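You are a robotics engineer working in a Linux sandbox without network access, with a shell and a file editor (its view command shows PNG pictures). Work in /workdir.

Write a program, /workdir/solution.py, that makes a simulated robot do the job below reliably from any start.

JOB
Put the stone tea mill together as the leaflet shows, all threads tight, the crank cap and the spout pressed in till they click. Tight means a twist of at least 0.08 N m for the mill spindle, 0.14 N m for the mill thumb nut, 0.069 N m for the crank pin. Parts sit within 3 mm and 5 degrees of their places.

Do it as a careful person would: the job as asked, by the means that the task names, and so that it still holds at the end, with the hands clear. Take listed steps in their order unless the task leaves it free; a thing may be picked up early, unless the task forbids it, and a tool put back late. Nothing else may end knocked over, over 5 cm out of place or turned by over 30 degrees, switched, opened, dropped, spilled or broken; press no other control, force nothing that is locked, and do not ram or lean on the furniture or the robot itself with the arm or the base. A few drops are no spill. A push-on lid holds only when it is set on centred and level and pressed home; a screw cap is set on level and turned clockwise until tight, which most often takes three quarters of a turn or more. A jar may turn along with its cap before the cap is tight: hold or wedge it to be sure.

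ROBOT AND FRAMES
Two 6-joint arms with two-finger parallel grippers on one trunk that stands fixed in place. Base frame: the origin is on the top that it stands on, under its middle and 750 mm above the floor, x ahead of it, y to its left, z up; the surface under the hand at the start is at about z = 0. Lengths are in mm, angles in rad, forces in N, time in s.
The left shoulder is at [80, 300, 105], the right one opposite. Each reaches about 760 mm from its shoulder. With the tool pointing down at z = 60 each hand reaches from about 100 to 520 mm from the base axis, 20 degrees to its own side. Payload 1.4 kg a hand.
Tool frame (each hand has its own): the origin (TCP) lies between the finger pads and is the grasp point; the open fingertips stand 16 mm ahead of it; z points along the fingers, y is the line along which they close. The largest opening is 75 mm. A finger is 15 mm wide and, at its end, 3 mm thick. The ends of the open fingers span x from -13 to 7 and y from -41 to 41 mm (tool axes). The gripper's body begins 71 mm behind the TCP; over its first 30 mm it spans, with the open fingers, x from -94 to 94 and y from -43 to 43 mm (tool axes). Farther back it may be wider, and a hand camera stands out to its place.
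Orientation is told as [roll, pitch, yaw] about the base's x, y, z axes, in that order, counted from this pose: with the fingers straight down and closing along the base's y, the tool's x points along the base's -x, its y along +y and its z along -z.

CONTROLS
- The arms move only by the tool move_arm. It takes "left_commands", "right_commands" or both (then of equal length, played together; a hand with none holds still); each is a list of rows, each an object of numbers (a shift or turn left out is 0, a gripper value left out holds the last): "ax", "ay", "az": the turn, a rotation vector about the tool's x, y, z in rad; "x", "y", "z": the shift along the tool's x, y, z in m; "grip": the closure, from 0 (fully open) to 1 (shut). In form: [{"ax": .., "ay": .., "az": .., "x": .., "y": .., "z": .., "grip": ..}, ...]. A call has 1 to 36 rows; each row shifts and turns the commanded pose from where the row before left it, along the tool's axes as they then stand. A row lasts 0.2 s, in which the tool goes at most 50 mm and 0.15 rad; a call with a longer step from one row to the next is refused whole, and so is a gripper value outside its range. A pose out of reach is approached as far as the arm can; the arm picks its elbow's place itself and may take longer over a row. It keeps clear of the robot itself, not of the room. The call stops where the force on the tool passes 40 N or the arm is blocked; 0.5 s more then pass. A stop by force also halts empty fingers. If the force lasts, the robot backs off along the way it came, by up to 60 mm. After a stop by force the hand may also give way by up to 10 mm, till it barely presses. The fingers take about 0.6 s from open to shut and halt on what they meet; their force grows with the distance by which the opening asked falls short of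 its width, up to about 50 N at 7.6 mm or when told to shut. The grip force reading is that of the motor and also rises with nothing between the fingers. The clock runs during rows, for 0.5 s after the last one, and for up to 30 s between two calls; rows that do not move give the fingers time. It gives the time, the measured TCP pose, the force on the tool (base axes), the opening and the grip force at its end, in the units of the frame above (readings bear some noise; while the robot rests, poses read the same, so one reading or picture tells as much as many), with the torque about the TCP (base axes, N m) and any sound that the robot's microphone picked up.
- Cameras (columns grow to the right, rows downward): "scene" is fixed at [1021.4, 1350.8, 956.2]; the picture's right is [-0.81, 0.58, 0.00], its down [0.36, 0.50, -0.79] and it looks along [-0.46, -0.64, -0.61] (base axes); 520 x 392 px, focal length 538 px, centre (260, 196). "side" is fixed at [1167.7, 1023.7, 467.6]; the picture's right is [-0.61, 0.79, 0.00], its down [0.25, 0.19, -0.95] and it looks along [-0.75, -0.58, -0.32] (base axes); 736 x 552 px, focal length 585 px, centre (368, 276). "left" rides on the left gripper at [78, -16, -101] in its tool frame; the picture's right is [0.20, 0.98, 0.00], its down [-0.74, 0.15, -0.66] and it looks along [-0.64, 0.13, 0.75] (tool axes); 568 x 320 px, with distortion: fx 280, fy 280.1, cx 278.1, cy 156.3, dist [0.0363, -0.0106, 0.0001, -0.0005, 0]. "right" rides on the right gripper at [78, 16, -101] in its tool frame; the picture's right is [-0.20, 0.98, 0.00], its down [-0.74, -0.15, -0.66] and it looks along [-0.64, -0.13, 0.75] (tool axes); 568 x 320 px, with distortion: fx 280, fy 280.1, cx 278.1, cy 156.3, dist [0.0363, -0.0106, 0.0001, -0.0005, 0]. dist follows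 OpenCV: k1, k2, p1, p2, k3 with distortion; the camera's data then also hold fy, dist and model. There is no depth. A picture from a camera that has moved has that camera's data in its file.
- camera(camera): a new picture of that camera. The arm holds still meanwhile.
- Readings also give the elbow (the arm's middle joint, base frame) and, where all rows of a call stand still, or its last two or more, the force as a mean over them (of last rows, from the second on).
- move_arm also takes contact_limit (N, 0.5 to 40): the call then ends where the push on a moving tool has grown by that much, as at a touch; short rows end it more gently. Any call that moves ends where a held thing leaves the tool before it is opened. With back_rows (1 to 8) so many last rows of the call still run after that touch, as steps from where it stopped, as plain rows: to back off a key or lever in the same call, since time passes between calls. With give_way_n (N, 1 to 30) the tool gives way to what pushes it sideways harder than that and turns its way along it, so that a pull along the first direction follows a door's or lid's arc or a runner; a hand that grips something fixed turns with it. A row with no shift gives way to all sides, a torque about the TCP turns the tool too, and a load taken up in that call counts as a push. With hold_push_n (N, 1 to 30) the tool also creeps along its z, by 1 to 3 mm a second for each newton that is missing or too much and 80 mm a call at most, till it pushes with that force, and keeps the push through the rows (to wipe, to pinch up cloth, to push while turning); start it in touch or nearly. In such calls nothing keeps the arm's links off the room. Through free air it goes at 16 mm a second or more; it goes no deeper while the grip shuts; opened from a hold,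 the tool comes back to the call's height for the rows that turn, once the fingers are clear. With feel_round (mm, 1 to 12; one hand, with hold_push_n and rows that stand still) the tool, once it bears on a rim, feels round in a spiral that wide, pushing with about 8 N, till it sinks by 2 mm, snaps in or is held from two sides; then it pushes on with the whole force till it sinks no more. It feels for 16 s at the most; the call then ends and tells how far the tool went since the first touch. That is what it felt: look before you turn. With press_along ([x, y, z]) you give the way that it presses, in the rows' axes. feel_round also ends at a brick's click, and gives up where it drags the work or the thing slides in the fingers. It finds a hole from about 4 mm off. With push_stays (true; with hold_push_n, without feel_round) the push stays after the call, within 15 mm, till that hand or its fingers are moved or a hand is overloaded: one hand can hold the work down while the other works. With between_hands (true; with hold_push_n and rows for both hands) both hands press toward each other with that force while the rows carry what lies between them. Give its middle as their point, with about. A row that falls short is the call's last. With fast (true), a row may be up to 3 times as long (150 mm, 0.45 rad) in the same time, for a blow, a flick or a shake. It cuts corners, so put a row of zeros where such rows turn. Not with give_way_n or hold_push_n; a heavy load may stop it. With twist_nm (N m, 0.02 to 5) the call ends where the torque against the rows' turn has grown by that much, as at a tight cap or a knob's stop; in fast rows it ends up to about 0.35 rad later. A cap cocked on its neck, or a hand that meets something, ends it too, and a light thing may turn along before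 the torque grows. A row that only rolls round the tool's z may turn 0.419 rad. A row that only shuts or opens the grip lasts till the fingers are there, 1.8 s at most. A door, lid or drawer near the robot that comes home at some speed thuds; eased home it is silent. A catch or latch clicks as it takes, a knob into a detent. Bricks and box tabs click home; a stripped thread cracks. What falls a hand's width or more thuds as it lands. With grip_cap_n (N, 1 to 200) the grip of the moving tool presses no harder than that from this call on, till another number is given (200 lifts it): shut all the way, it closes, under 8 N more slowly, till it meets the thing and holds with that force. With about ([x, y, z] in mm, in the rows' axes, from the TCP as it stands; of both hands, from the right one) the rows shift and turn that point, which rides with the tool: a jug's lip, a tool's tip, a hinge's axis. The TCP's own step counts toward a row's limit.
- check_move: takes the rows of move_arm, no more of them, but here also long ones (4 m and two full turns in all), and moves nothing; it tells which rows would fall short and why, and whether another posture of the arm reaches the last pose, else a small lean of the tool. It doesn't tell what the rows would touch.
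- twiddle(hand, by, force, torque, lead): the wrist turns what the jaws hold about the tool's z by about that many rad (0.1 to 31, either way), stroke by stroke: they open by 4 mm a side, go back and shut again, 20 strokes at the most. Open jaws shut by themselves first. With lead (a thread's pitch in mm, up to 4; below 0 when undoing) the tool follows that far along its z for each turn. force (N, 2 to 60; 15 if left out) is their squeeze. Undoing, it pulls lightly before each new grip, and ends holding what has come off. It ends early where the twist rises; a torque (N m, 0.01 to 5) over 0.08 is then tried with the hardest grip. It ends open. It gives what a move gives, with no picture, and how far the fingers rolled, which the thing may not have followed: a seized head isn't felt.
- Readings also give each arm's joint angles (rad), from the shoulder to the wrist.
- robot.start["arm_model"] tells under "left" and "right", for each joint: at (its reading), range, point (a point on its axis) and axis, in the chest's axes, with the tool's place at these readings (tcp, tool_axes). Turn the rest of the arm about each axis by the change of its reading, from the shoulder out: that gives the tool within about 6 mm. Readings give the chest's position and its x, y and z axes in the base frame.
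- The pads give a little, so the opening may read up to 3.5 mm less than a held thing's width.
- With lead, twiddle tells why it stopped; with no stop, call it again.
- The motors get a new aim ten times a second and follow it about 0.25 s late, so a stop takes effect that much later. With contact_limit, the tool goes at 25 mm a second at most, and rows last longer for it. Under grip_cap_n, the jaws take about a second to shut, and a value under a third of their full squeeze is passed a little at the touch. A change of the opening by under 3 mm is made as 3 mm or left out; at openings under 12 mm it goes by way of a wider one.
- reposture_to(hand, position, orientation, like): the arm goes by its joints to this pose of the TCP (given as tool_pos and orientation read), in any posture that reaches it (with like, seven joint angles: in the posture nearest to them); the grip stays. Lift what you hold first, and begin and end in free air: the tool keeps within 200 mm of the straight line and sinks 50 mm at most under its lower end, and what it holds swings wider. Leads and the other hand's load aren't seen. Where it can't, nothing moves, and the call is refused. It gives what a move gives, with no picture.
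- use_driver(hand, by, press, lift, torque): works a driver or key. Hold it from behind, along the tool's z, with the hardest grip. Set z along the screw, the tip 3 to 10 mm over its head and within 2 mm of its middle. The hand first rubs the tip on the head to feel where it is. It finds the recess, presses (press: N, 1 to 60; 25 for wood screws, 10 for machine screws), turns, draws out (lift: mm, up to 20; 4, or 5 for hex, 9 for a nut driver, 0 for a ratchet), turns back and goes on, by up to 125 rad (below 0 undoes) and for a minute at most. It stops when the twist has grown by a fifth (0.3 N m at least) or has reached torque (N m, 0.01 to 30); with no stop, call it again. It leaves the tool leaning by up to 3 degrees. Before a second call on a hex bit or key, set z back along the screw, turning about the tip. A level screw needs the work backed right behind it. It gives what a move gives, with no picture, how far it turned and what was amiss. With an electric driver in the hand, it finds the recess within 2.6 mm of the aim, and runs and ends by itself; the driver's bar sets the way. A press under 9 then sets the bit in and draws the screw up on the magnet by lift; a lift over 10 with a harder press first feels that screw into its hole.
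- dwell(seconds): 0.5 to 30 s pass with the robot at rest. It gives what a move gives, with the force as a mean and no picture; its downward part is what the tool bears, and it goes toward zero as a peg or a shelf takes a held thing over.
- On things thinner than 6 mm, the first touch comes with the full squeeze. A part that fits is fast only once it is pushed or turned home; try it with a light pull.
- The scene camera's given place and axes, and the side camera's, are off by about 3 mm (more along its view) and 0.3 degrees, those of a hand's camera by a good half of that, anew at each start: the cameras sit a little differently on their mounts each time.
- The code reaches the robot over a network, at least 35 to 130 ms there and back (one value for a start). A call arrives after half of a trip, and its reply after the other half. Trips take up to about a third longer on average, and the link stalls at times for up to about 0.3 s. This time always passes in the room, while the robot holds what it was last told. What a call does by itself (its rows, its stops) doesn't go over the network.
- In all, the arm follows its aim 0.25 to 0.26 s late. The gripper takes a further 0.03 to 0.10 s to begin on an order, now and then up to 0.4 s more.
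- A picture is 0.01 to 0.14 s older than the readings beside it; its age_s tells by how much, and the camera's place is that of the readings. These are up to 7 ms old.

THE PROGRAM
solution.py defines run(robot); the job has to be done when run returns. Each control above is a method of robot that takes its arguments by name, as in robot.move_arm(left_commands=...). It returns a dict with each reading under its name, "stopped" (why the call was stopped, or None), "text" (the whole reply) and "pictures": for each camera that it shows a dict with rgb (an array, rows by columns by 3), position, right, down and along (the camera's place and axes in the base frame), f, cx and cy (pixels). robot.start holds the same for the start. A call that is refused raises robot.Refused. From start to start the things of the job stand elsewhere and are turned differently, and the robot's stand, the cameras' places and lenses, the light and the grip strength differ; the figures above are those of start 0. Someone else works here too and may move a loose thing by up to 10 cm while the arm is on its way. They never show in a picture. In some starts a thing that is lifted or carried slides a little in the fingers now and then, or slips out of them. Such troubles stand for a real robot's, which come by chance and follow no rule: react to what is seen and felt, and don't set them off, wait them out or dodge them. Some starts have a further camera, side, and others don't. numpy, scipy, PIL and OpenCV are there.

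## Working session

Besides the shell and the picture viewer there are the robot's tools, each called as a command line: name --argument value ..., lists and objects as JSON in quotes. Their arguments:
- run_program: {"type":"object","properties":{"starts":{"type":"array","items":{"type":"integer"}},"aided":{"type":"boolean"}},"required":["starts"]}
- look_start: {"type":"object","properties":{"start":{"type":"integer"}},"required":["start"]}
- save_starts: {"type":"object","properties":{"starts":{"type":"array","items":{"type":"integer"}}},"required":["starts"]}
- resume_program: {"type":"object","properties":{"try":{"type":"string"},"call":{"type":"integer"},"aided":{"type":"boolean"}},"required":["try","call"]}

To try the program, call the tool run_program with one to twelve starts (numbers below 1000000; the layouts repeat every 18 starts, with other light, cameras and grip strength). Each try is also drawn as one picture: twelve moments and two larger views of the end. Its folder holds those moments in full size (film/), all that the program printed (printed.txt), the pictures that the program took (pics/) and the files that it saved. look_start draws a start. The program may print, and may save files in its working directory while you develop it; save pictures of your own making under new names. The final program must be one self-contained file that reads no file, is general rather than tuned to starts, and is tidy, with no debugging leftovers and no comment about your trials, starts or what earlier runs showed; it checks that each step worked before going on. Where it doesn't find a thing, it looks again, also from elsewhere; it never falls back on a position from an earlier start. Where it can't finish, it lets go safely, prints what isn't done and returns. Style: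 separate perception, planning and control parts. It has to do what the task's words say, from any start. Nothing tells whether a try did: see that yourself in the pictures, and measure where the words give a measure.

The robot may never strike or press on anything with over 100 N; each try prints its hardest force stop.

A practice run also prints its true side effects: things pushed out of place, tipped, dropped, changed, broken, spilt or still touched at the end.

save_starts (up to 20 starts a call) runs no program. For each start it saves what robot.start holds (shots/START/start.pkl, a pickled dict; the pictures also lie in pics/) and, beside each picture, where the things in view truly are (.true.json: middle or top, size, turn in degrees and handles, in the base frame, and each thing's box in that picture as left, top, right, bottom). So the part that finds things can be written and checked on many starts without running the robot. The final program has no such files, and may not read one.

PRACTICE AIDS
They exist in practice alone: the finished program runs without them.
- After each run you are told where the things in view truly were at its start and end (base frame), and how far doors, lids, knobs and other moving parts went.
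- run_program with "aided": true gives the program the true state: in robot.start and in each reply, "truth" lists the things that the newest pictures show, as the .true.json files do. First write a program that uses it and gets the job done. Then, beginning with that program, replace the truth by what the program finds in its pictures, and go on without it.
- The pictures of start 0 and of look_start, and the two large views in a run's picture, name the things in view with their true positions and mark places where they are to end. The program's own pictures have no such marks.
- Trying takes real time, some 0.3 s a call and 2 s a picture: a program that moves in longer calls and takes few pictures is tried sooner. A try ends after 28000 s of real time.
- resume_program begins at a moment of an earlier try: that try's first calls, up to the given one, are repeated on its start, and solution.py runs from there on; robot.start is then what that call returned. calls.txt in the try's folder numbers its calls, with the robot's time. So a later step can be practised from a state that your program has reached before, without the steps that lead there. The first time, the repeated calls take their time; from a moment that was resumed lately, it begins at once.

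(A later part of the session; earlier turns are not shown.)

```bash
cd /workdir; cat src/40_planning.py
```

```text
# ======================================================================================================
# Planning
# ======================================================================================================

@dataclass(frozen=True)
class Step:
    """One step of the leaflet. The heights clear, mouth and rest count from the part's seat."""

    name: str
    host: str           # what the part goes on
    seat: tuple         # its place in the host's frame
    width: float        # across the fingers
    tip: float          # the fingertips stay so far above its foot
    clear: float        # from this height it comes straight down
    mouth: float        # here the close fit begins
    rest: float = 0.0   # here it stops when only set on
    force: float = 35.0
    prepare: str = ""   # what is done before it is fetched
    finish: str = ""    # what is done once it is set on
    weight: float = 0.0
    out: float = 0.0    # it comes down so far out from the mill's axis, and is then pushed in
    snug: bool = False  # it falls off unless it is pressed on while held


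STEPS = (
    Step("mill spindle", "mill base", (0, 0, 100), 13.7, 18, 30, 10.2, 6, 45, finish="screw"),
    Step("brass sleeve", "mill spindle", (0, 0, 0), 21.5, 16, 72, 45),
    Step("runner stone", "mill spindle", (0, 0, 0), 42.6, 33, 72, 40, force=200, finish="align", weight=5.9),
    Step("mill thumb nut", "mill spindle", (0, 0, 46.5), 26, 2.5, 32, 12.8, 6, 35, finish="screw"),
    Step("crank pin", "crank", (-80.6, 0, 26), 11.8, 28, 28, 9, 6, 38, finish="screw"),
    Step("crank grip", "crank pin", (0, 0, 12.3), 23.6, 20, 66, 44),
    Step("crank cap", "crank pin", (0, 0, 56.8), 19.6, 3, 28, 8.3, 1, 200, finish="press", snug=True),
    Step("copper hopper", "runner stone", (0, 0, 31.6), 60, 29, 45, 14.5, force=25, prepare="align"),
    Step("hopper lid", "copper hopper", (0, 0, 43.3), 19.6, 18, 25, 7, force=25),
    Step("powder bowl", "mill base", (124, 0, 12), 58, 17, 64, 5.5, force=30),
    Step("powder sieve", "powder bowl", (0, 0, 27.5), 58, 7.5, 25, 6, force=25),
    Step(SPOUT, "mill base", (81.3, 0, 65.3), 22, 1.5, 24, 14.3, 1, 30, "swing", "press", out=2.5),
)
RUNNER = STEPS[2]

PAD, TIP = np.array([-2.5, 0.0, 6.0]), np.array([1.0, 0.0, 15.2])
POLE = [(0, 0, 25, 58)] + [(12 - 0.3 * z, 0, z, 36) for z in range(75, 650, 45)]
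LEANS = np.arange(5, 56, 10) * DEG
AZIMUTHS = np.arange(-180, 180, 15) * DEG
LEAST_ROOM, LEAST_MARGIN, BARRED = 3.0, 0.05, 15.0
PIVOT, CORNER = shift(x=-85), np.array([150.0, 82.0, 7.0])


def hold(tip, lean):
    """The tool's pose in a part's frame, leaning over from -x, with the fingertips at the height tip."""
    height = tip + 9.2 * np.cos(lean) + (8.8 if lean > 0 else 1.8) * abs(np.sin(lean))
    return pose(turn((0, -lean, 0)) @ DOWN, (0, 0, height)) @ shift(*-PAD)


def spins(angles):
    return np.array([upright(yaw=angle) for angle in angles])


def pointing(ways):
    """The tool's poses with its shut fingertips on the origin, for each azimuth, lean and lean to the side."""
    return np.array([upright(yaw=azimuth) @ pose(turn((side, 0, 0)) @ turn((0, -lean, 0)) @ DOWN) @ shift(*-TIP)
                     for azimuth, lean, side in ways])


def opening(step):
    return min(step.width + 24, FULL_GAP)


def release(step):
    return min(step.width + 14, FULL_GAP)


def arm_pose(arm, heading, radius, height, lean):
    """A tool's pose in the plane of the arm; the heading counts away from the robot's middle."""
    side = np.sign(arm.kinematics.base[1])
    return upright(*arm.kinematics.base, 0, side * heading) @ pose(turn((0, -lean, 0)) @ DOWN, (radius, 0, height))


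def rest_pose(arm):
    return arm_pose(arm, 20 * DEG, 290, 330, 50 * DEG)


def lookouts(arm):
    """Poses high over the table from which the hand's camera looks down."""
    poses = []
    for place in ((230, 250, 22 * DEG), (280, 280, 30 * DEG), (280, 340, 42 * DEG), (280, 400, 55 * DEG),
                  (350, 400, 55 * DEG)):
        angles = arm.kinematics.solve(arm_pose(arm, 0, *place))[0]
        for wrist in itertools.product((-45, -25, 0, 25, 45), (-105, -80, -50, 0, 50, 80, 105)):
            poses.append(arm.kinematics.forward(angles + np.r_[0, 0, 0, 0, wrist] * DEG)[0])
    base = shift(*arm.kinematics.base)
    headings = spins(np.arange(-75, 76, 15) * DEG)[:, None]
    return (base @ headings @ inverse(base) @ np.array(poses)).reshape(-1, 4, 4)


def table_points(arms, step=30):
    """Points spread over the table where an arm reaches."""
    x, y = np.mgrid[-20:700:step, -950:951:step].reshape(2, -1)
    radius = np.min([np.hypot(x - arm.kinematics.base[0], y - arm.kinematics.base[1]) for arm in arms], 0)
    return np.c_[x, y, 0 * x + 20.0][(radius > 100) & (radius < 620) & (np.hypot(x, y) > 80)]


class Room:
    """What one arm has to keep clear of while the other rests. What it carries counts as part of the hand."""

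    def __init__(self, scene, arm, other, ignore=()):
        self.arm = arm
        things = [thing for thing in scene.known if thing not in ignore]
        self.load = [carry(inverse(arm.pose) @ thing.pose, thing.corners) for thing in things
                     if thing.rides_on(arm.tool)]
        self.solids = [(thing.shape, inverse(thing.pose), carry(thing.pose, thing.middle), thing.size)
                       for thing in things if not thing.rides_on(arm.tool)]
        hand, parked = hand_spheres(FULL_GAP, other.mount), rest_pose(other)
        hand = hand[hand[:, 3] > 10]
        self.robot = np.vstack([POLE, other.kinematics.spheres(other.kinematics.solve(parked[None])[0])[0],
                                np.c_[carry(parked, hand[:, :3]), hand[:, 3] + 10],
                                [(*parked[:3, 3], 60), (*other.kinematics.base, 60, 80)]])
        self.stand = np.array([(*arm.kinematics.base, z, 60) for z in (20, 70, 120)])

    def judge(self, tools, gap, carried=False):
        """For each pose: the room left round hand and arm (mm), and the joints' margin (rad)."""
        angles, margin = self.arm.tool.angles_for(tools)
        room, reached = np.zeros(len(tools)), np.flatnonzero(margin > -0.1)
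        hand = hand_spheres(gap, self.arm.mount)
        hand = np.vstack([hand] + [np.c_[corners, np.zeros(len(corners))] for corners in self.load * carried])
        points = hand[:, :3] @ tools[reached, :3, :3].transpose(0, 2, 1) + tools[reached, None, :3, 3]
        links = self.arm.kinematics.spheres(angles[reached])
        points = np.concatenate([points, links[..., :3]], 1)
        radii = np.broadcast_to(np.r_[hand[:, 3], np.full(links.shape[1], 50.0)], points.shape[:2])
        free = points[..., 2] - radii
        for shape, to_local, middle, size in self.solids:
            near = np.nonzero(((points - middle) ** 2).sum(-1) < (size + radii + 30) ** 2)
            if len(near[0]):
                local = carry(to_local, points[near])
                free[near] = np.minimum(free[near], np.min([s.distance(local) for s in shape], 0) - radii[near])
        bulk = np.flatnonzero(hand[:, 3] > 10)
        for spheres, own in ((self.robot, np.r_[bulk, len(hand):points.shape[1]]), (self.stand, bulk)):
            apart = np.linalg.norm(points[:, own, None] - spheres[:, :3], axis=-1) - spheres[:, 3]
            free[:, own] = np.minimum(free[:, own], apart.min(-1) - radii[:, own])
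        room[reached] = free.min(1)
        return room, margin

    def cost(self, tools, gap, offsets):
        """How awkward each pose is, together with those that lie by the offsets above it and behind it."""
        shape, tools = tools.shape[:-2], tools.reshape(-1, 4, 4)
        cost, fit = np.full(len(tools), np.inf), np.arange(len(tools))
        least = np.full((2, len(tools)), np.inf)
        for rise, back in offsets:
            judged = self.judge(shift(z=rise) @ tools[fit] @ shift(z=-back), gap)
            least[:, fit] = np.minimum(least[:, fit], judged)
            fit = np.flatnonzero((least[0] >= LEAST_ROOM) & (least[1] >= LEAST_MARGIN))
        roll = self.arm.tool.angles_for(tools[fit])[0][:, 5]
        cost[fit] = (4 / np.minimum(least[0, fit], 20)) ** 2 + (0.07 / least[1, fit]) ** 2 + 0.15 * roll ** 2
        for failed, penalty in self.arm.failures:
            alike = (tools[:, :3, :3] * failed[:3, :3]).sum((1, 2)) > 1 + 2 * np.cos(20 * DEG)
            cost += penalty * (alike & (np.linalg.norm(tools[:, :3, 3] - failed[:3, 3], axis=1) < 40))
        return cost.reshape(shape)

    def route(self, goal, gap):
        """Ways through the joints' space to a pose, the best first, each as a list of true poses to pass."""
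        start, ways = self.arm.pose, []
        for stops in itertools.product([start], self._exits(start, gap), self._exits(goal, gap), [goal]):
            angles = self.arm.tool.angles_for(np.array(stops))[0]
            ways.append((np.abs(np.diff(angles, axis=0)).max(1).sum(), stops, angles))
        tight = []
        for _, stops, angles in sorted(ways, key=lambda way: way[0]):
            tools = np.array([self.arm.kinematics.forward(a + share * (b - a))[0] for a, b in zip(angles, angles[1:])
                              for share in np.linspace(0, 1, 2 + int(np.abs(b - a).max() / 0.05))])
            drift = (start - tools[0], goal - tools[-1])
            tools += drift[0] + np.linspace(0, 1, len(tools))[:, None, None] * (drift[1] - drift[0])
            room = self.judge(tools, gap, carried=True)[0]
            from_ends = [np.linalg.norm(tools[:, :3, 3] - tools[end, :3, 3], axis=1) for end in (0, -1)]
            wanted = np.minimum(25, np.minimum(room[0] + 0.3 * from_ends[0], room[-1] + 0.3 * from_ends[1]) - 3)
            shortfall = (wanted - room).max()
            if shortfall <= 0:
                yield stops[1:]
            elif room.min() >= min(room[0] - 1, room[-1] - 1, 8):
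                tight.append((shortfall, stops[1:]))
        yield from (stops for _, stops in sorted(tight, key=lambda way: way[0]))

    def backed(self, tool, most):
        """The pose drawn back along the fingers, as far as the arm reaches."""
        options = np.array([tool @ shift(z=-back) for back in np.linspace(most, 10, 7)])
        return options[np.argmax(np.r_[self.arm.tool.angles_for(options[:-1])[1] > LEAST_MARGIN, True])]

    def _exits(self, tool, gap):
        """Poses by which to leave or to come to a pose: higher ones, tipped outward as far as the arm needs."""
        outward = unit(np.r_[tool[:2, 3] - self.arm.kinematics.base, 0])
        exits = [tool]
        for rise, out in itertools.product((70, 150, 250), (0, -100, 70)):
            place = tool[:3, 3] + rise * UP + out * outward
            options = np.array([pose(turn(np.cross(outward, UP) * tip) @ tool[:3, :3], place)
                                for tip in np.arange(0, 0.9, 0.1)])
            room, margin = self.judge(options, gap)
            exits += list(options[(margin > LEAST_MARGIN) & (room > 10)][:1])
        return exits


@dataclass
class Transfer:
    """One carry of a part: the arm, the tool's pose in the part's frame, and where the part is put down on
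    the way (None: it goes straight to its seat)."""

    cost: float
    arm: "Arm"
    grasp: np.ndarray
    stop: np.ndarray = None


class Planner:
    TAKE = ((0, 0), (0, 25), (0, 50), (30, 0))

    def __init__(self, scene, arms, finder):
        self.scene, self.arms, self.finder, self.mill = scene, arms, finder, scene["mill base"]

    def room(self, arm, *ignore):
        other, = (one for one in self.arms if one is not arm)
        return Room(self.scene, arm, other, ignore)

    def viewpoint(self, points, worths, seen, detail, active):
        """The arm and the pose whose picture adds most to how well (0 to 1) the points have been seen, and how
        well it shows each. detail is the wanted number of pixels to a millimetre."""
        options, floor = [], 320 if self.scene["leaflet"].lost else 0
        for arm in self.arms:
            tools = lookouts(arm)
            room, margin = self.room(arm).judge(tools, FULL_GAP, carried=True)
            tools = tools[(room > 35) & (margin > 0.1) & (tools[:, 2, 3] > floor)]
            cameras = tools @ arm.mount
            quality = np.array([arm.lens.sharpness(camera, points) for camera in cameras]).clip(0, detail) / detail
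            way = np.abs(arm.tool.angles_for(tools)[0] - arm.tool.angles).max(1) + 4 * (active not in (arm, None))
            effort = 1 + way / 12 + sum(penalty * (np.linalg.norm(tools[:, :3, 3] - failed[:3, 3], axis=1) < 130)
                                        for failed, penalty in arm.failures) / 3
            for k in np.argsort(-np.maximum(quality - seen, 0) @ worths / effort)[:12]:
                shown = quality[k] * self.scene.open_to(cameras[k, :3, 3], points)
                options.append((np.maximum(shown - seen, 0) @ worths / effort[k], arm, tools[k], shown))
        return max(options, key=lambda option: option[0])[1:]

    def close_up(self, places, active):
        """The arm and the pose from which to see the first of some things well, and the others if possible.
        Each is given with the pose at which it is looked for."""
        clouds = [carry(frame, thing.outline) for thing, frame in places]
        worths = np.concatenate([np.full(len(cloud), (0.25 if number else 1) / len(cloud))
                                 for number, cloud in enumerate(clouds)])
        return self.viewpoint(np.vstack(clouds), worths, 0, 1.4, active)[:2]

    def seat(self, step):
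        place = self.scene[step.host].pose @ shift(*step.seat)
        return upright(*place[:3, 3], yaw_of(self.mill.pose))

    def _favour(self, arm):
        """The arm on the far side from the mill is less welcome."""
        return 0.5 * (arm.kinematics.base[1] * self.mill.pose[1, 3] < 0)

    @staticmethod
    def _holds(step):
        """The tool's poses in a part's frame, and their demerits."""
        if step.name != SPOUT:
            return np.array([hold(step.tip, lean) for lean in LEANS]), (LEANS - 20 * DEG) ** 2
        ways = list(itertools.product((-15, 0, 17, 22, 27), (0, np.pi), np.arange(-35, 36, 5) * DEG))
        return (np.array([upright(along, yaw=yaw) @ hold(step.tip, lean) for along, yaw, lean in ways]),
                np.array([0.04 * abs(along - 17) + lean ** 2 for along, _, lean in ways]))

    @staticmethod
    def _turns(step):
        """The turns about its own axis with which a part may be taken, and their demerits. The spout may be
        taken tipped sideways, with the hand raised so that the lower finger stays clear."""
        if step.name != SPOUT:
            return spins(AZIMUTHS), 0 * AZIMUTHS
        tips = np.arange(-15, 16, 5) * DEG
        return (np.array([shift(z=25 * abs(np.sin(tip)) + 9 * np.cos(tip)) @ nudge([0, 0, 0, tip, 0, 0])
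                          @ shift(z=-9) for tip in tips]), 100 * tips ** 2)

    @staticmethod
    def _landings(step):
        return spins([0] if step.name == SPOUT else AZIMUTHS)

    def _landing_costs(self, room, step, holds):
        offsets = ((0, 0), (step.clear / 3, 0), (step.clear, 0), (0, 25))
        return room.cost(self.seat(step) @ self._landings(step) @ holds[:, None], release(step), offsets)

    def landing(self, step, arm):
        """The best turn over its seat for the part as the arm holds it; None if there is none."""
        costs = self._landing_costs(self.room(arm), step, inverse(self.scene[step.name].local)[None])[0]
        costs += 0.15 * np.abs(AZIMUTHS) if step is RUNNER else 0
        return self._landings(step)[costs.argmin()] if costs.min() < BARRED else None

    def transfer(self, step):
        """The best way to take a part to its seat or, failing that, to a spot from where there is one."""
        thing = self.scene[step.name]
        holds, demerits = self._holds(step)
        turns, doubts = self._turns(step)
        rooms = [self.room(arm, thing) for arm in self.arms]
        takes = np.array([room.cost(thing.pose @ turns @ holds[:, None], opening(step), self.TAKE) for room in rooms])
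        sets = np.array([self._landing_costs(room, step, holds) + self._favour(room.arm) for room in rooms])
        takes, sets = takes + demerits[:, None] + doubts, sets + demerits[:, None]
        total = takes[..., None] + sets[:, :, None]
        if step is RUNNER:
            total += 0.15 * np.abs(wrap(AZIMUTHS[:, None] - AZIMUTHS))
        a, h, t, _ = np.unravel_index(total.argmin(), total.shape)
        options = [Transfer(total.min(), self.arms[a], turns[t] @ holds[h])]
        if total.min() > sets.min() + 2.5:
            options += itertools.islice(self._relays(step, rooms, turns, takes, sets.min(2)), 6)
        best = min(options, key=lambda option: option.cost)
        if not np.isfinite(best.cost):
            raise Trouble(f"no arm can bring the {step.name} to its place")
        return best

    def free_spots(self, thing):
        """Places on the table with room for a thing, the soundest and nearest to the mill first."""
        spots = table_points(self.arms, 35) * (1, 1, 0)
        radius = np.min([np.linalg.norm(spots[:, :2] - arm.kinematics.base, axis=1) for arm in self.arms], 0)
        spots = spots[(radius > 190) & (radius < 400) & (spots[:, 0] > 120)]
        spots = spots[self.finder.on_table(spots)]
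        for other in self.scene.known:
            if other not in self.scene.family(thing) and not other.rides_on(Tool):
                spots = spots[other.distance(spots + 10 * UP) > thing.size + 25]
        distance = np.linalg.norm(spots - self.mill.pose[:3, 3], axis=1)
        return spots[np.argsort(distance + 4000 * self.finder.flaws(spots))]

    def _relays(self, step, rooms, turns, takes, sets):
        """Carries that leave a part on the table, placed so that a second one reaches its seat."""
        holds, firsts = self._holds(step)[0], takes.min(2)
        useful = np.isfinite(firsts) & (firsts <= np.sort(firsts, None)[:16].max())
        useful |= np.isfinite(sets) & (sets <= np.sort(sets, None)[:6].max())
        for spot in self.free_spots(self.scene[step.name]) if np.isfinite(firsts.min() + sets.min()) else ():
            stops = shift(*spot) @ spins(AZIMUTHS)
            costs = np.full((*useful.shape, len(stops)), np.inf)
            for room, cost, some in zip(rooms, costs, useful):
                cost[some] = room.cost(stops @ holds[some][:, None], opening(step), self.TAKE)
            second = (costs + sets[..., None]).min((0, 1))
            total = firsts[..., None] + costs + (second if step.name == SPOUT else second.min())
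            a, h, s = np.unravel_index(total.argmin(), total.shape)
            if np.isfinite(total.min()):
                spin = turns[takes[a, h].argmin()]
                yield Transfer(total.min() + 1, self.arms[a], spin @ holds[h], stops[s] @ inverse(spin))

    def put_aside(self, step, arm):
        """A pose on the table to which the arm can bring the part that it holds."""
        thing, room = self.scene[step.name], self.room(arm)
        stops = np.array([shift(*spot) for spot in self.free_spots(thing)])[:, None] @ spins(AZIMUTHS)
        costs = room.cost(stops @ inverse(thing.local), opening(step), self.TAKE)
        costs += 0.05 * np.arange(len(stops))[:, None]
        if not np.isfinite(costs.min()):
            raise Trouble(f"there is no room to put the {thing.name} down")
        return stops[np.unravel_index(costs.argmin(), costs.shape)]

    def poke(self, step):
        """The arm and the pose in which its shut fingertips stand on top of a part that is to be pressed in.
        On the spout they lie across both walls."""
        thing, options = self.scene[step.name], []
        point, azimuths = (0, 0, 16), AZIMUTHS
        if step.name == SPOUT:
            point, azimuths = (-3, 0, 12), np.array([-110, -100, -90, -80, -70, 70, 80, 90, 100, 110]) * DEG
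        ways = list(itertools.product(azimuths, np.arange(5, 41, 5) * DEG, np.arange(-30, 31, 10) * DEG))
        demerits = np.array([3 * (lean - 20 * DEG) ** 2 + 3 * side ** 2 for _, lean, side in ways])
        tools = shift(*point) @ pointing(ways)
        for arm in self.arms:
            costs = demerits + self.room(arm, thing).cost(self.seat(step) @ tools, 0, ((4, 0), (20, 0), (20, 25)))
            options.append((costs.min() + self._favour(arm), arm, tools[costs.argmin()]))
        cost, arm, tool = min(options, key=lambda option: option[0])
        if not np.isfinite(cost):
            raise Trouble(f"no arm can press on the {thing.name}")
        return arm, tool

    @contextmanager
    def _swung(self, angle):
        """Suppose the mill turned about its back."""
        before = self.scene.state
        self.mill.loosen(np.zeros(6), self.mill.local @ PIVOT, np.r_[0, 0, 0, 0, 0, angle])
        yield
        self.scene.state = before

    def swing(self, step):
        """By how much the mill has to be turned for a hand to bring a part to its seat with ease."""
        holds, demerits = self._holds(step)
        mill, options = self.mill, [(np.inf, 0.0)]
        others = [thing for thing in self.scene.known if not thing.parent and thing is not mill]
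        for angle in np.arange(-45, 46, 3) * DEG:
            with self._swung(angle):
                cost = min((self._landing_costs(self.room(arm, self.scene[step.name]), step, holds)[:, 0]
                            + demerits).min() for arm in self.arms)
                gap = min(one.distance(carry(another.pose, another.outline)).min()
                          for other in others for one, another in itertools.permutations((mill, other)))
            if abs(angle) > DEG:
                cost += 1.5 + 4 * abs(angle) + 0.1 * max(15 - gap, 0)
            options += [(cost, angle)] * bool(np.isfinite(cost))
        return min(options)[1]

    def shove(self, angle):
        """The arm that turns the mill by this angle with its shut fingertips, and the tool's pose in the mill's
        frame, a little off the board's front corner."""
        ways = list(itertools.product(AZIMUTHS, np.arange(5, 46, 10) * DEG, np.arange(-20, 21, 10) * DEG))
        tools = shift(*(CORNER + (0, 16, 0)) * (1, -np.sign(angle), 1)) @ pointing(ways)
        demerits = np.array([(lean - 20 * DEG) ** 2 + 2 * side ** 2 for _, lean, side in ways])
        options = []
        for arm in self.arms:
            costs = demerits + self.room(arm).cost(self.mill.pose @ tools, 0, ((0, 0), (20, 0), (20, 30)))
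            for share in (0.5, 1):
                with self._swung(share * angle):
                    costs += self.room(arm).cost(self.mill.pose @ tools, 0, ((0, 0), (20, 0)))
            options.append((costs.min(), arm, tools[costs.argmin()]))
        cost, arm, tool = min(options, key=lambda option: option[0])
        if not np.isfinite(cost):
            raise Trouble("no arm can turn the mill")
        return arm, tool

    def strokes(self, step):
        """The best way to turn a seated part: the arm, the lean, and the least and greatest azimuth."""
        thing, options = self.scene[step.name], []
        for arm in self.arms:
            room, place = self.room(arm, thing), thing.pose[:3, 3]
            x, y = place[:2] - arm.kinematics.base
            azimuths = np.arctan2(y, x) + np.arange(-95, 96, 5) * DEG
            for lean in np.arange(10, 51, 5) * DEG:
                tools = shift(*place) @ spins(azimuths) @ hold(step.tip, lean)
                fit = room.cost(tools, step.width + 18, ((0, 0), (-step.rest / 2, 0), (8, 0))) < BARRED
                fit &= np.isfinite(room.cost(tools[[len(tools) // 2]], step.width + 18, ((0, 35),)))
                ends = np.flatnonzero(np.diff(np.r_[0, fit, 0])).reshape(-1, 2)
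                bias = -1.4 * self._favour(arm) - 2 * lean
                options += [(azimuths[b - 1] - azimuths[a] + bias, arm, lean, azimuths[a + 1], azimuths[b - 2])
                            for a, b in ends if b - a > 8]
        if not options:
            raise Trouble(f"no arm can turn the {step.name}")
        return max(options, key=lambda option: option[0])[1:]
```

```bash
cd /workdir; cat dev/harness.py; ls dev tmp | head -150; ls runs
```

```text
"""dev harness: logging, overlays, state saving around lib.Job"""
from dv import *
import lib,traceback,copy
class Spy:
    def __init__(s,r,n=0): s.r=r; s.start=r.start; s.Refused=r.Refused; s.truth={}; s.n=n; s.t=r.start['t']; s.note(r.start)
    def note(s,rep):
        s.t=rep.get('t',s.t)
        for t in rep.get('truth') or []: s.truth[t['name']]=t
    def __getattr__(s,n):
        f=getattr(s.r,n)
        def call(**kw):
            s.n+=1; rep=f(**kw); s.note(rep)
            if n=='check_move' and 'fall short' in rep['text']: log('   CHECK',rep['text'][:300].replace('\n',' | '))
            return rep
        return call
LOG=None; G={}
def log(*a,show=False):
    global LOG
    if LOG is None: LOG=open('log.txt','a')
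    print(*a,file=LOG,flush=True)
    if show: print(*a)
def caller(depth=2):
    names=[f.name for f in traceback.extract_stack()[:-depth] if f.filename.endswith('lib.py') and f.name not in('play','attempt','fit','run','work')]
    return '.'.join(names[-2:])
def f1(v,n=1): return '('+','.join('%.*f'%(n,x) for x in v)+')'
_attempt=Arm.attempt
def attempt(a,commands,gaps=None,**o):
    why=_attempt(a,commands,gaps,**o); r=a.reply; job=G['job']; lag=a.tool.reading[:3,3]-commands[-1][:3,3]
    extra=[l for l in r['text'].split('\n') if not re.match(r'(t|left_[\w ]+|right_[\w ]+|chest \w+):|(left|right) joints allow',l) and l.strip()]
    rel=''
    st=G.get('step')
    if st and job.scene[st.name].known and job.scene[st.host].known:
        th=job.scene[st.name]; D=inverse(job.planner.seat(st))@th.pose
        if th.parent is a.tool and np.abs(D[:2,3]).max()<20: rel=' rel'+f1(D[:3,3])+f1(D[:2,2]/DEG)
    log('%4d %6.1f %s %-20s n%-2d p%s lag%s F%s Tz%.2f g%.1f/%.0f%s %s %s'%(a.robot.n,r['t'],a.side[0],caller(),len(commands),f1(a.pose[:3,3],0),f1(lag),f1(a.sense('ft_force'),0),a.sense('ft_torque')[2],a.gap,a.sense('gripper_force'),rel,why or '',' | '.join(extra)[:260]))
    return why
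Arm.attempt=attempt
_observe=Scene.observe
def observe(sc,view,things,least=.4,near=False):
    if G.get('quiet'): return _observe(sc,view,things,least,near)
    P={t:t.pose for t in things}; C=view.camera.pose
    sh=_observe(sc,view,things,least,near); n=G['job'].robot.n
    if things and things[0].name=='fingers':
        if sh and min(sh.values())<.55: log('        fingers',short(sh))
        return sh
    moved=' '.join('%s%s'%(t.name.split()[-1],f1((t.pose-P[t])[:3,3])) for t in things if np.abs((t.pose-P[t])[:3,3]).max()>1.5)
    if sh: log('%4d        look %-16s cam%s %s %s'%(n,caller(),f1((view.camera.pose-C)[:3,3]),short(sh),moved))
    return sh
Scene.observe=observe
_choose=Scene.choose
def choose(sc,view,things,guesses,least):
    P=things[0].pose; G['quiet']=True; count=[0]
    def counted(g):
        def f(): count[0]+=1; g()
        return f
    try: top=_choose(sc,view,things,[counted(g) for g in guesses],least)
    finally: G['quiet']=False
    D=things[0].pose
    log('%4d        need %s=%.2f guesses %d moved %s %.1fdeg'%(G['job'].robot.n,things[0].name.split()[-1],top,count[0],f1((D-P)[:3,3]),separation(P,D)[1]/DEG)); return top
Scene.choose=choose
_view=Arm.view
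def view(a):
    v=_view(a); keep(v); return v
Arm.view=view
def keep(v):
    job=G['job']; G['view']=v
    if G.get('dump',True): os.makedirs('d',exist_ok=True); pickle.dump((job.scene,v.camera,v.hand,v.rgb,v.focal,v.centre,v.lens),open(f'd/{job.robot.n:04d}.pkl','wb'))
def draw(v,label):
    job=G['job']; os.makedirs('v',exist_ok=True)
    cv2.imwrite(f'v/{job.robot.n:04d}.jpg',overlay(job.scene,v,job.scene.in_view(v) or [job.mill][:job.mill.known],label=f'{job.robot.n} {label}'))
_look=Skills.look
def look(job,arm,*needed):
    try: return _look(job,arm,*needed)
    finally: draw(G['view'],caller(1))
Skills.look=look
_scan=Finder.scan
def scan(F,v):
    if not v.hand: keep(v)
    t0=time.process_time(); G['quiet']=True
    try: _scan(F,v)
    finally: G['quiet']=False
    log('%4d        scan %s cpu%.1f'%(G['job'].robot.n,' '.join('%s%s%s'%(t.name.split()[-1],'-?!'[0 if t.lost else t.trust],'' if t.lost or t.parent else '%.2f(%.0f,%.0f)'%(F.scores.get(t,0),*t.pose[:2,3])) for t in F.scene.things.values() if not(t.parent and t.trust==2)),time.process_time()-t0))
    draw(v,'scan')
Finder.scan=scan
_doubt=Skills.doubt
def doubt(job,t): log('        DOUBT',t.name); _doubt(job,t)
Skills.doubt=doubt
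_recover=Assembly.recover
def recover(job,st,e):
    log('TROUBLE',st.name,'|',str(e)[:110],'| call',job.robot.n,'in',caller_of(e),show=True); save(job,f't{job.robot.n}')
    try: _recover(job,st,e)
    except Trouble as e2: log('   in recover:',e2,show=True); raise
Assembly.recover=recover
def caller_of(e): return '.'.join(f.name for f in traceback.extract_tb(e.__traceback__) if f.filename.endswith('lib.py') and f.name not in('fit','work','play'))
_fit=Assembly.fit
def fit(job,st):
    again=st in job.done; G['step']=st; log('=====',STEPS.index(st),st.name); r=_fit(job,st)
    if not r and not again: report(job,st); save(job,f's{STEPS.index(st)}')
    return r
Assembly.fit=fit
for _n in('transfer','swing','strokes'):
    def wrapped(P,st,f=getattr(Planner,_n),n=_n):
        t0=time.process_time(); r=f(P,st)
        log('        plan',n,{'transfer':lambda:'%s cost %.1f stop %s'%(r.arm.side,r.cost,r.stop is not None and f1(r.stop[:2,3],0)),'swing':lambda:'%.0f deg'%(r/DEG),'strokes':lambda:r[0].side+f1(np.array(r[1:])/DEG,0)}[n](),'cpu%.1f'%(time.process_time()-t0)); return r
    setattr(Planner,_n,wrapped)
def start_number(): return int(re.search(r'start(\d+)',os.getcwd()).group(1))
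def save(job,name):
    r=job.robot; job.robot=None; reps=[a.reply for a in job.arms]
    for a in job.arms: a.robot=None; a.reply={k:v for k,v in a.reply.items() if k!='pictures'}
    pickle.dump((r.n,job),open(f'{name}.state','wb'))
    job.robot=r
    for a,rep in zip(job.arms,reps): a.robot=r; a.reply=rep
    log('SAVED',name,'call',r.n,'t',r.t)
def load(robot,path):
    n,job=pickle.load(open(path,'rb')); job.robot=Spy(robot,n)
    for a in job.arms: a.robot=job.robot
    G['job']=job; return job
def fresh(robot):
    job=G['job']=Assembly(Spy(robot)); return job
def report(job,st):
    th=job.scene[st.name]; D=inverse(job.mill.pose)@th.pose
    log('DONE %s call %d t %.0f in mill %s yaw %.0f'%(st.name,job.robot.n,job.robot.t,f1(D[:3,3]),yaw_of(D)/DEG))
def begin(job):
    for arm in job.arms: arm.play(straight(arm.command,rest_pose(arm)))
    job.survey(list(job.scene.things.values())); log('SURVEY t',job.robot.t,show=True)
def ghosts(job):
    init=Room.__init__
    def more(room,scene,*a,**k):
        init(room,scene,*a,**k); M=job.mill.pose
        for n,p in(('runner stone',(0,0,100)),('crank',(0,0,100)),('copper hopper',(0,0,131)),('hopper lid',(0,0,174)),('crank grip',(-80.6,0,136)),('crank cap',(-80.6,0,180))):
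            t=scene[n]; T=M@shift(*p); room.solids.append((t.shape,inverse(T),carry(T,t.middle),t.size))
    Room.__init__=more
_travel=Skills.travel
def travel(job,arm,goal,gap=None,then=None):
    try: return _travel(job,arm,goal,gap,then)
    except Trouble as e:
        if 'clear way' in str(e):
            room=job.planner.room(arm); g=max(gap or 0,arm.gap); job.noway=goal
            log('  NO WAY',arm.side,f1(arm.pose[:3,3],0),'->',f1(goal[:3,3],0),room.judge(np.array([arm.pose,goal]),g,True),'routes',len(list(room.route(goal,g))))
        raise
Skills.travel=travel
dev:
__pycache__
dv.py
ed.py
ex.py
geo.py
geo2.py
harness.py
kin.py
lg.sh
lib.py
millmodel.py
mock.py
multi.py
partmodel.py
refine.py
sheet.py
xp.py

tmp:
004_start1.png
005_start1.png
005_start5.png
012_start0.png
012_start12.png
a.png
b.png
c1.py
c2.py
coloursS.pkl
crops.jpg
d1.py
d2.py
d3.py
d4.py
d5.py
e1.py
e2.py
e3.py
ed1.py
ed2.py
ed3.py
f1.py
gap18.png
gap19.png
gap21.png
gap22.png
gap23.png
gap24.png
gap25.png
gap26.png
gap27.png
gap30.png
gap31.png
gap32.png
gaps.png
k1.py
leaf.png
m1.py
m2.py
mill1.pkl
mill2.pkl
mock_start0
mock_start12
mock_start13
mock_start17
mock_start2
mock_start5
mock_start6
mon.txt
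o0.txt
o1.txt
o13.txt
o17.txt
o2.txt
o6.txt
oth1.pkl
p1.py
p2.py
p3.py
p4.py
p5.py
p6.py
peg1.pkl
q1.py
q2.py
q3.py
r1.py
r2.py
r3.py
scenes0.png
scenes1.png
sv.py
sv18.jpg
sv19.jpg
sv21.jpg
sv22.jpg
sv23.jpg
sv24.jpg
sv25.jpg
sv26.jpg
sv27.jpg
sv30.jpg
sv31.jpg
sv32.jpg
t1.py
t2.py
t3.py
t4.py
z1.py
z2.py
z3.py
z4.py
z5.py
002_start1
003_start1
004_start1
005_start1
005_start5
006_start1
007_start0
008_start0
009_start0
010_start0
011_start0
011_start1
011_start7
012_start0
012_start12
012_start13
012_start7
013_start18
013_start19
013_start21
013_start22
013_start23
013_start24
013_start25
013_start26
013_start27
013_start30
013_start31
013_start32
```

```bash
cd /workdir; grep -n "scan" tmp/mock_start5/log.txt | cut -c1-330 | head -20; cat tmp/m1.py; ls tmp/mock_start5/v | head -30; cat dev/sheet.py; cat dev/ed.py; cat dev/lg.sh
```

```text
3:   3        scan base!0.93(285,529) board!0.88(339,356) stone?0.92(367,812) hopper?0.63(103,701) lid?0.70(194,828) bowl?0.62(403,241) sieve?0.69(317,203) spout?0.53(471,546) cup?0.96(397,49) leaflet!0.99(-106,679) cup- cpu6.1
5:   6        scan base!0.93(286,528) board!0.88(340,356) stone?0.95(368,812) hopper?0.63(104,700) lid?0.70(195,828) bowl?0.62(404,240) sieve?0.69(318,202) spout?0.53(472,546) cup?0.96(399,49) leaflet!0.99(-106,679) cup- cpu3.7
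7:   9        scan base!0.93(287,528) board!0.88(341,356) stone?0.95(369,813) hopper?0.59(104,700) lid?0.70(195,828) bowl?0.62(405,241) sieve?0.69(319,203) spout?0.53(473,546) cup?0.96(400,49) leaflet!0.99(-105,679) cup- cpu3.0
9:  12        scan base!0.93(287,529) board!0.88(341,356) stone?0.95(369,813) hopper?0.59(105,700) lid?0.70(195,828) bowl?0.62(405,241) sieve?0.69(319,203) spout?0.53(473,546) cup?0.96(400,49) leaflet!0.99(-105,679) cup- cpu3.1
11:  15        scan base!0.93(287,529) board!0.88(341,356) stone?0.95(369,813) hopper?0.59(104,700) lid?0.70(195,828) bowl!0.77(406,240) sieve!0.84(320,203) spout?0.53(473,546) cup?0.96(400,49) leaflet!0.99(-105,679) cup- cpu2.6
13:  18        scan base!0.93(287,528) board!0.88(341,355) stone?0.95(369,812) hopper?0.59(105,700) lid?0.70(196,828) bowl!0.77(407,239) sieve!0.84(320,202) spout?0.64(473,546) cup?0.96(400,48) leaflet!0.99(-104,679) cup- cpu1.9
15:  21        scan base!0.93(287,528) board!0.88(341,355) stone?0.96(369,812) hopper?0.59(105,700) lid?0.70(196,828) bowl!0.77(407,239) sieve!0.84(320,202) spout?0.64(473,546) cup?0.96(400,48) leaflet!0.99(-104,679) cup- cpu3.4
17:  24        scan base!0.93(287,528) board!0.88(341,355) stone?0.96(369,812) hopper?0.59(105,700) lid?0.70(196,828) bowl!0.77(406,239) sieve!0.84(320,202) spout?0.64(473,546) cup?0.96(400,48) leaflet!0.99(-104,679) cup- cpu2.5
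19:  27        scan base!0.93(287,528) board!0.88(341,355) stone?0.96(369,812) hopper?0.59(105,700) lid?0.70(196,828) bowl!0.77(406,239) sieve!0.84(320,202) spout?0.64(473,546) cup?0.96(400,48) leaflet!0.99(-104,679) cup- cpu1.9
21:  30        scan base!0.93(287,528) board!0.88(341,355) stone?0.96(369,812) hopper?0.59(105,700) lid?0.70(196,828) bowl!0.77(406,239) sieve!0.84(320,202) spout?0.69(473,546) cup?0.96(400,48) leaflet!0.99(-104,679) cup- cpu1.5
23:  33        scan base!0.93(287,528) board!0.88(341,355) stone?0.96(369,812) hopper?0.59(105,700) lid?0.70(196,828) bowl!0.77(406,239) sieve!0.84(320,202) spout?0.69(473,546) cup?0.96(400,48) leaflet!0.99(-104,679) cup- cpu2.9
25:  36        scan base!0.93(287,528) board!0.88(341,355) stone?0.96(369,812) hopper?0.59(105,700) lid?0.70(196,828) bowl!0.77(406,239) sieve!0.84(320,202) spout?0.69(473,546) cup?0.96(400,48) leaflet!0.99(-104,678) cup- cpu2.1
27:  39        scan base!0.93(287,528) board!0.88(341,355) stone?0.96(369,812) hopper?0.59(105,700) lid?0.70(196,828) bowl!0.77(406,239) sieve!0.84(320,202) spout?0.69(473,546) cup?0.96(400,48) leaflet!0.99(-104,678) cup- cpu1.2
29:  42        scan base!0.93(287,528) board!0.88(341,355) stone?0.96(369,812) hopper?0.59(105,700) lid?0.70(196,828) bowl!0.77(406,239) sieve!0.84(320,202) spout?0.69(473,546) cup?0.96(400,48) leaflet!0.99(-104,678) cup- cpu1.6
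31:  45        scan base!0.93(287,528) board!0.88(341,355) stone?0.96(369,812) hopper?0.59(105,700) lid?0.70(196,827) bowl!0.77(405,239) sieve!0.84(319,202) spout?0.69(473,546) cup!0.95(401,47) leaflet!0.99(-104,678) cup- cpu2.5
34:  50        scan base!0.93(287,528) board!0.88(341,355) stone?0.96(370,812) hopper?0.63(105,701) lid?0.70(196,827) bowl!0.77(406,239) sieve!0.84(320,202) spout?0.69(473,546) cup!0.95(401,46) leaflet!0.99(-104,678) cup- cpu2.1
36:  53        scan base!0.93(287,528) board!0.88(341,355) stone?0.96(370,813) hopper?0.63(105,702) lid?0.70(196,828) bowl!0.77(405,239) sieve!0.84(319,202) spout?0.69(473,546) cup!0.95(400,47) leaflet!0.99(-104,679) cup!0.98(391,-192) cpu1.4
import sys; sys.path.insert(0,'/workdir/dev')
from harness import *
from mock import Mock
k=int(sys.argv[1]); d=f'/workdir/tmp/mock_start{k}'; os.system(f'rm -rf {d}'); os.makedirs(d); os.chdir(d); G['dump']=False
m=Mock(k); job=fresh(m); t0=time.time()
job.run(); print(m.verdict(),time.time()-t0)
0003.jpg
0006.jpg
0009.jpg
0012.jpg
0015.jpg
0018.jpg
0021.jpg
0024.jpg
0027.jpg
0030.jpg
0033.jpg
0036.jpg
0039.jpg
0042.jpg
0045.jpg
0050.jpg
0053.jpg
0058.jpg
0060.jpg
0066.jpg
0069.jpg
0071.jpg
0077.jpg
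0080.jpg
0082.jpg
0089.jpg
0106.jpg
0111.jpg
0116.jpg
0121.jpg
import sys,pickle,cv2,numpy as np,glob,os,re
def nat(s): return [int(t) if t.isdigit() else t for t in re.split(r'(\d+)',s)]
def sheet(files,out,cols=3,scale=1.0):
    ims=[]
    for f in files:
        if f.endswith('.pkl'): im=np.ascontiguousarray(pickle.load(open(f,'rb'))['pic']['rgb'][:,:,::-1])
        else: im=cv2.imread(f)
        im=cv2.resize(im,None,fx=scale,fy=scale,interpolation=cv2.INTER_CUBIC if scale>=1 else cv2.INTER_AREA)
        cv2.putText(im,os.path.basename(f)[:-4],(4,16),0,.5,(0,255,255),1)
        ims.append(im)
    h=max(i.shape[0] for i in ims);w=max(i.shape[1] for i in ims)
    ims=[cv2.copyMakeBorder(i,0,h-i.shape[0],0,w-i.shape[1],0) for i in ims]
    while len(ims)%cols: ims.append(np.zeros_like(ims[0]))
    cv2.imwrite(out,np.vstack([np.hstack(ims[i:i+cols]) for i in range(0,len(ims),cols)]))
if __name__=='__main__':
    sheet(sorted(sys.argv[4:],key=nat),sys.argv[1],int(sys.argv[2]),float(sys.argv[3]))
"""tiny editing helpers"""
class File:
    def __init__(s,p): s.p='/workdir/'+p; s.t=open(s.p).read()
    def rep(s,a,b,n=1):
        assert s.t.count(a)>=1,('missing',a[:70]); assert n==0 or s.t.count(a)==n,('count',s.t.count(a),a[:70]); s.t=s.t.replace(a,b); return s
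    def between(s,a,b,new):
        i=s.t.index(a); j=s.t.index(b,i+len(a)) if b else len(s.t); s.t=s.t[:i]+new+s.t[j:]; return s
    def save(s): open(s.p,'w').write(s.t)
#!/bin/bash
# lg.sh RUN FROM TO : log lines by call number
awk -v a=${2:-0} -v b=${3:-99999} '{n=$1+0; if(n>0) c=n; if(c>=a&&c<=b) print}' /workdir/runs/$1/log.txt | sed -E 's/left_mean force.*//; s/ +/ /g; s/ cpu[0-9.]+//' | cut -c1-${4:-200}
```

```bash
cd /workdir; python3 dev/sheet.py tmp/a.png 3 0.8 tmp/mock_start5/v/00{03,06,09,12,15,18,21,24,27,30,33,36}.jpg; sed -n 1,12p tmp/mock_start5/log.txt | cut -c1-150
```

```text
   1    2.4 l                      n9  p(333,399,330) lag(-0.0,-0.0,0.0) F(0,0,0) Tz0.04 g75.0/0  
   2    4.8 r                      n9  p(333,-399,330) lag(0.0,0.0,0.0) F(0,0,0) Tz0.04 g75.0/0  
   3        scan base!0.93(285,529) board!0.88(339,356) stone?0.92(367,812) hopper?0.63(103,701) lid?0.70(194,828) bowl?0.62(403,241) sieve?0.69(317,2
   5    9.1 l look_out.travel      n18 p(236,572,376) lag(-0.0,-0.0,0.0) F(0,0,0) Tz0.04 g75.0/0  
   6        scan base!0.93(286,528) board!0.88(340,356) stone?0.95(368,812) hopper?0.63(104,700) lid?0.70(195,828) bowl?0.62(404,240) sieve?0.69(318,2
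   8   11.0 l look_out.travel      n6  p(121,624,337) lag(-0.0,-0.0,0.0) F(0,0,0) Tz0.04 g75.0/0  
   9        scan base!0.93(287,528) board!0.88(341,356) stone?0.95(369,813) hopper?0.59(104,700) lid?0.70(195,828) bowl?0.62(405,241) sieve?0.69(319,2
  11   12.7 l look_out.travel      n5  p(108,601,465) lag(-0.0,-0.0,0.0) F(0,0,0) Tz0.04 g75.0/0  
  12        scan base!0.93(287,529) board!0.88(341,356) stone?0.95(369,813) hopper?0.59(105,700) lid?0.70(195,828) bowl?0.62(405,241) sieve?0.69(319,2
  14   16.2 l look_out.travel      n14 p(370,248,328) lag(-0.0,-0.0,0.0) F(0,0,0) Tz0.04 g75.0/0  
  15        scan base!0.93(287,529) board!0.88(341,356) stone?0.95(369,813) hopper?0.59(104,700) lid?0.70(195,828) bowl!0.77(406,240) sieve!0.84(320,2
  17   18.5 l look_out.travel      n8  p(332,486,337) lag(-0.0,-0.0,0.0) F(0,0,0) Tz0.04 g75.0/0  
```

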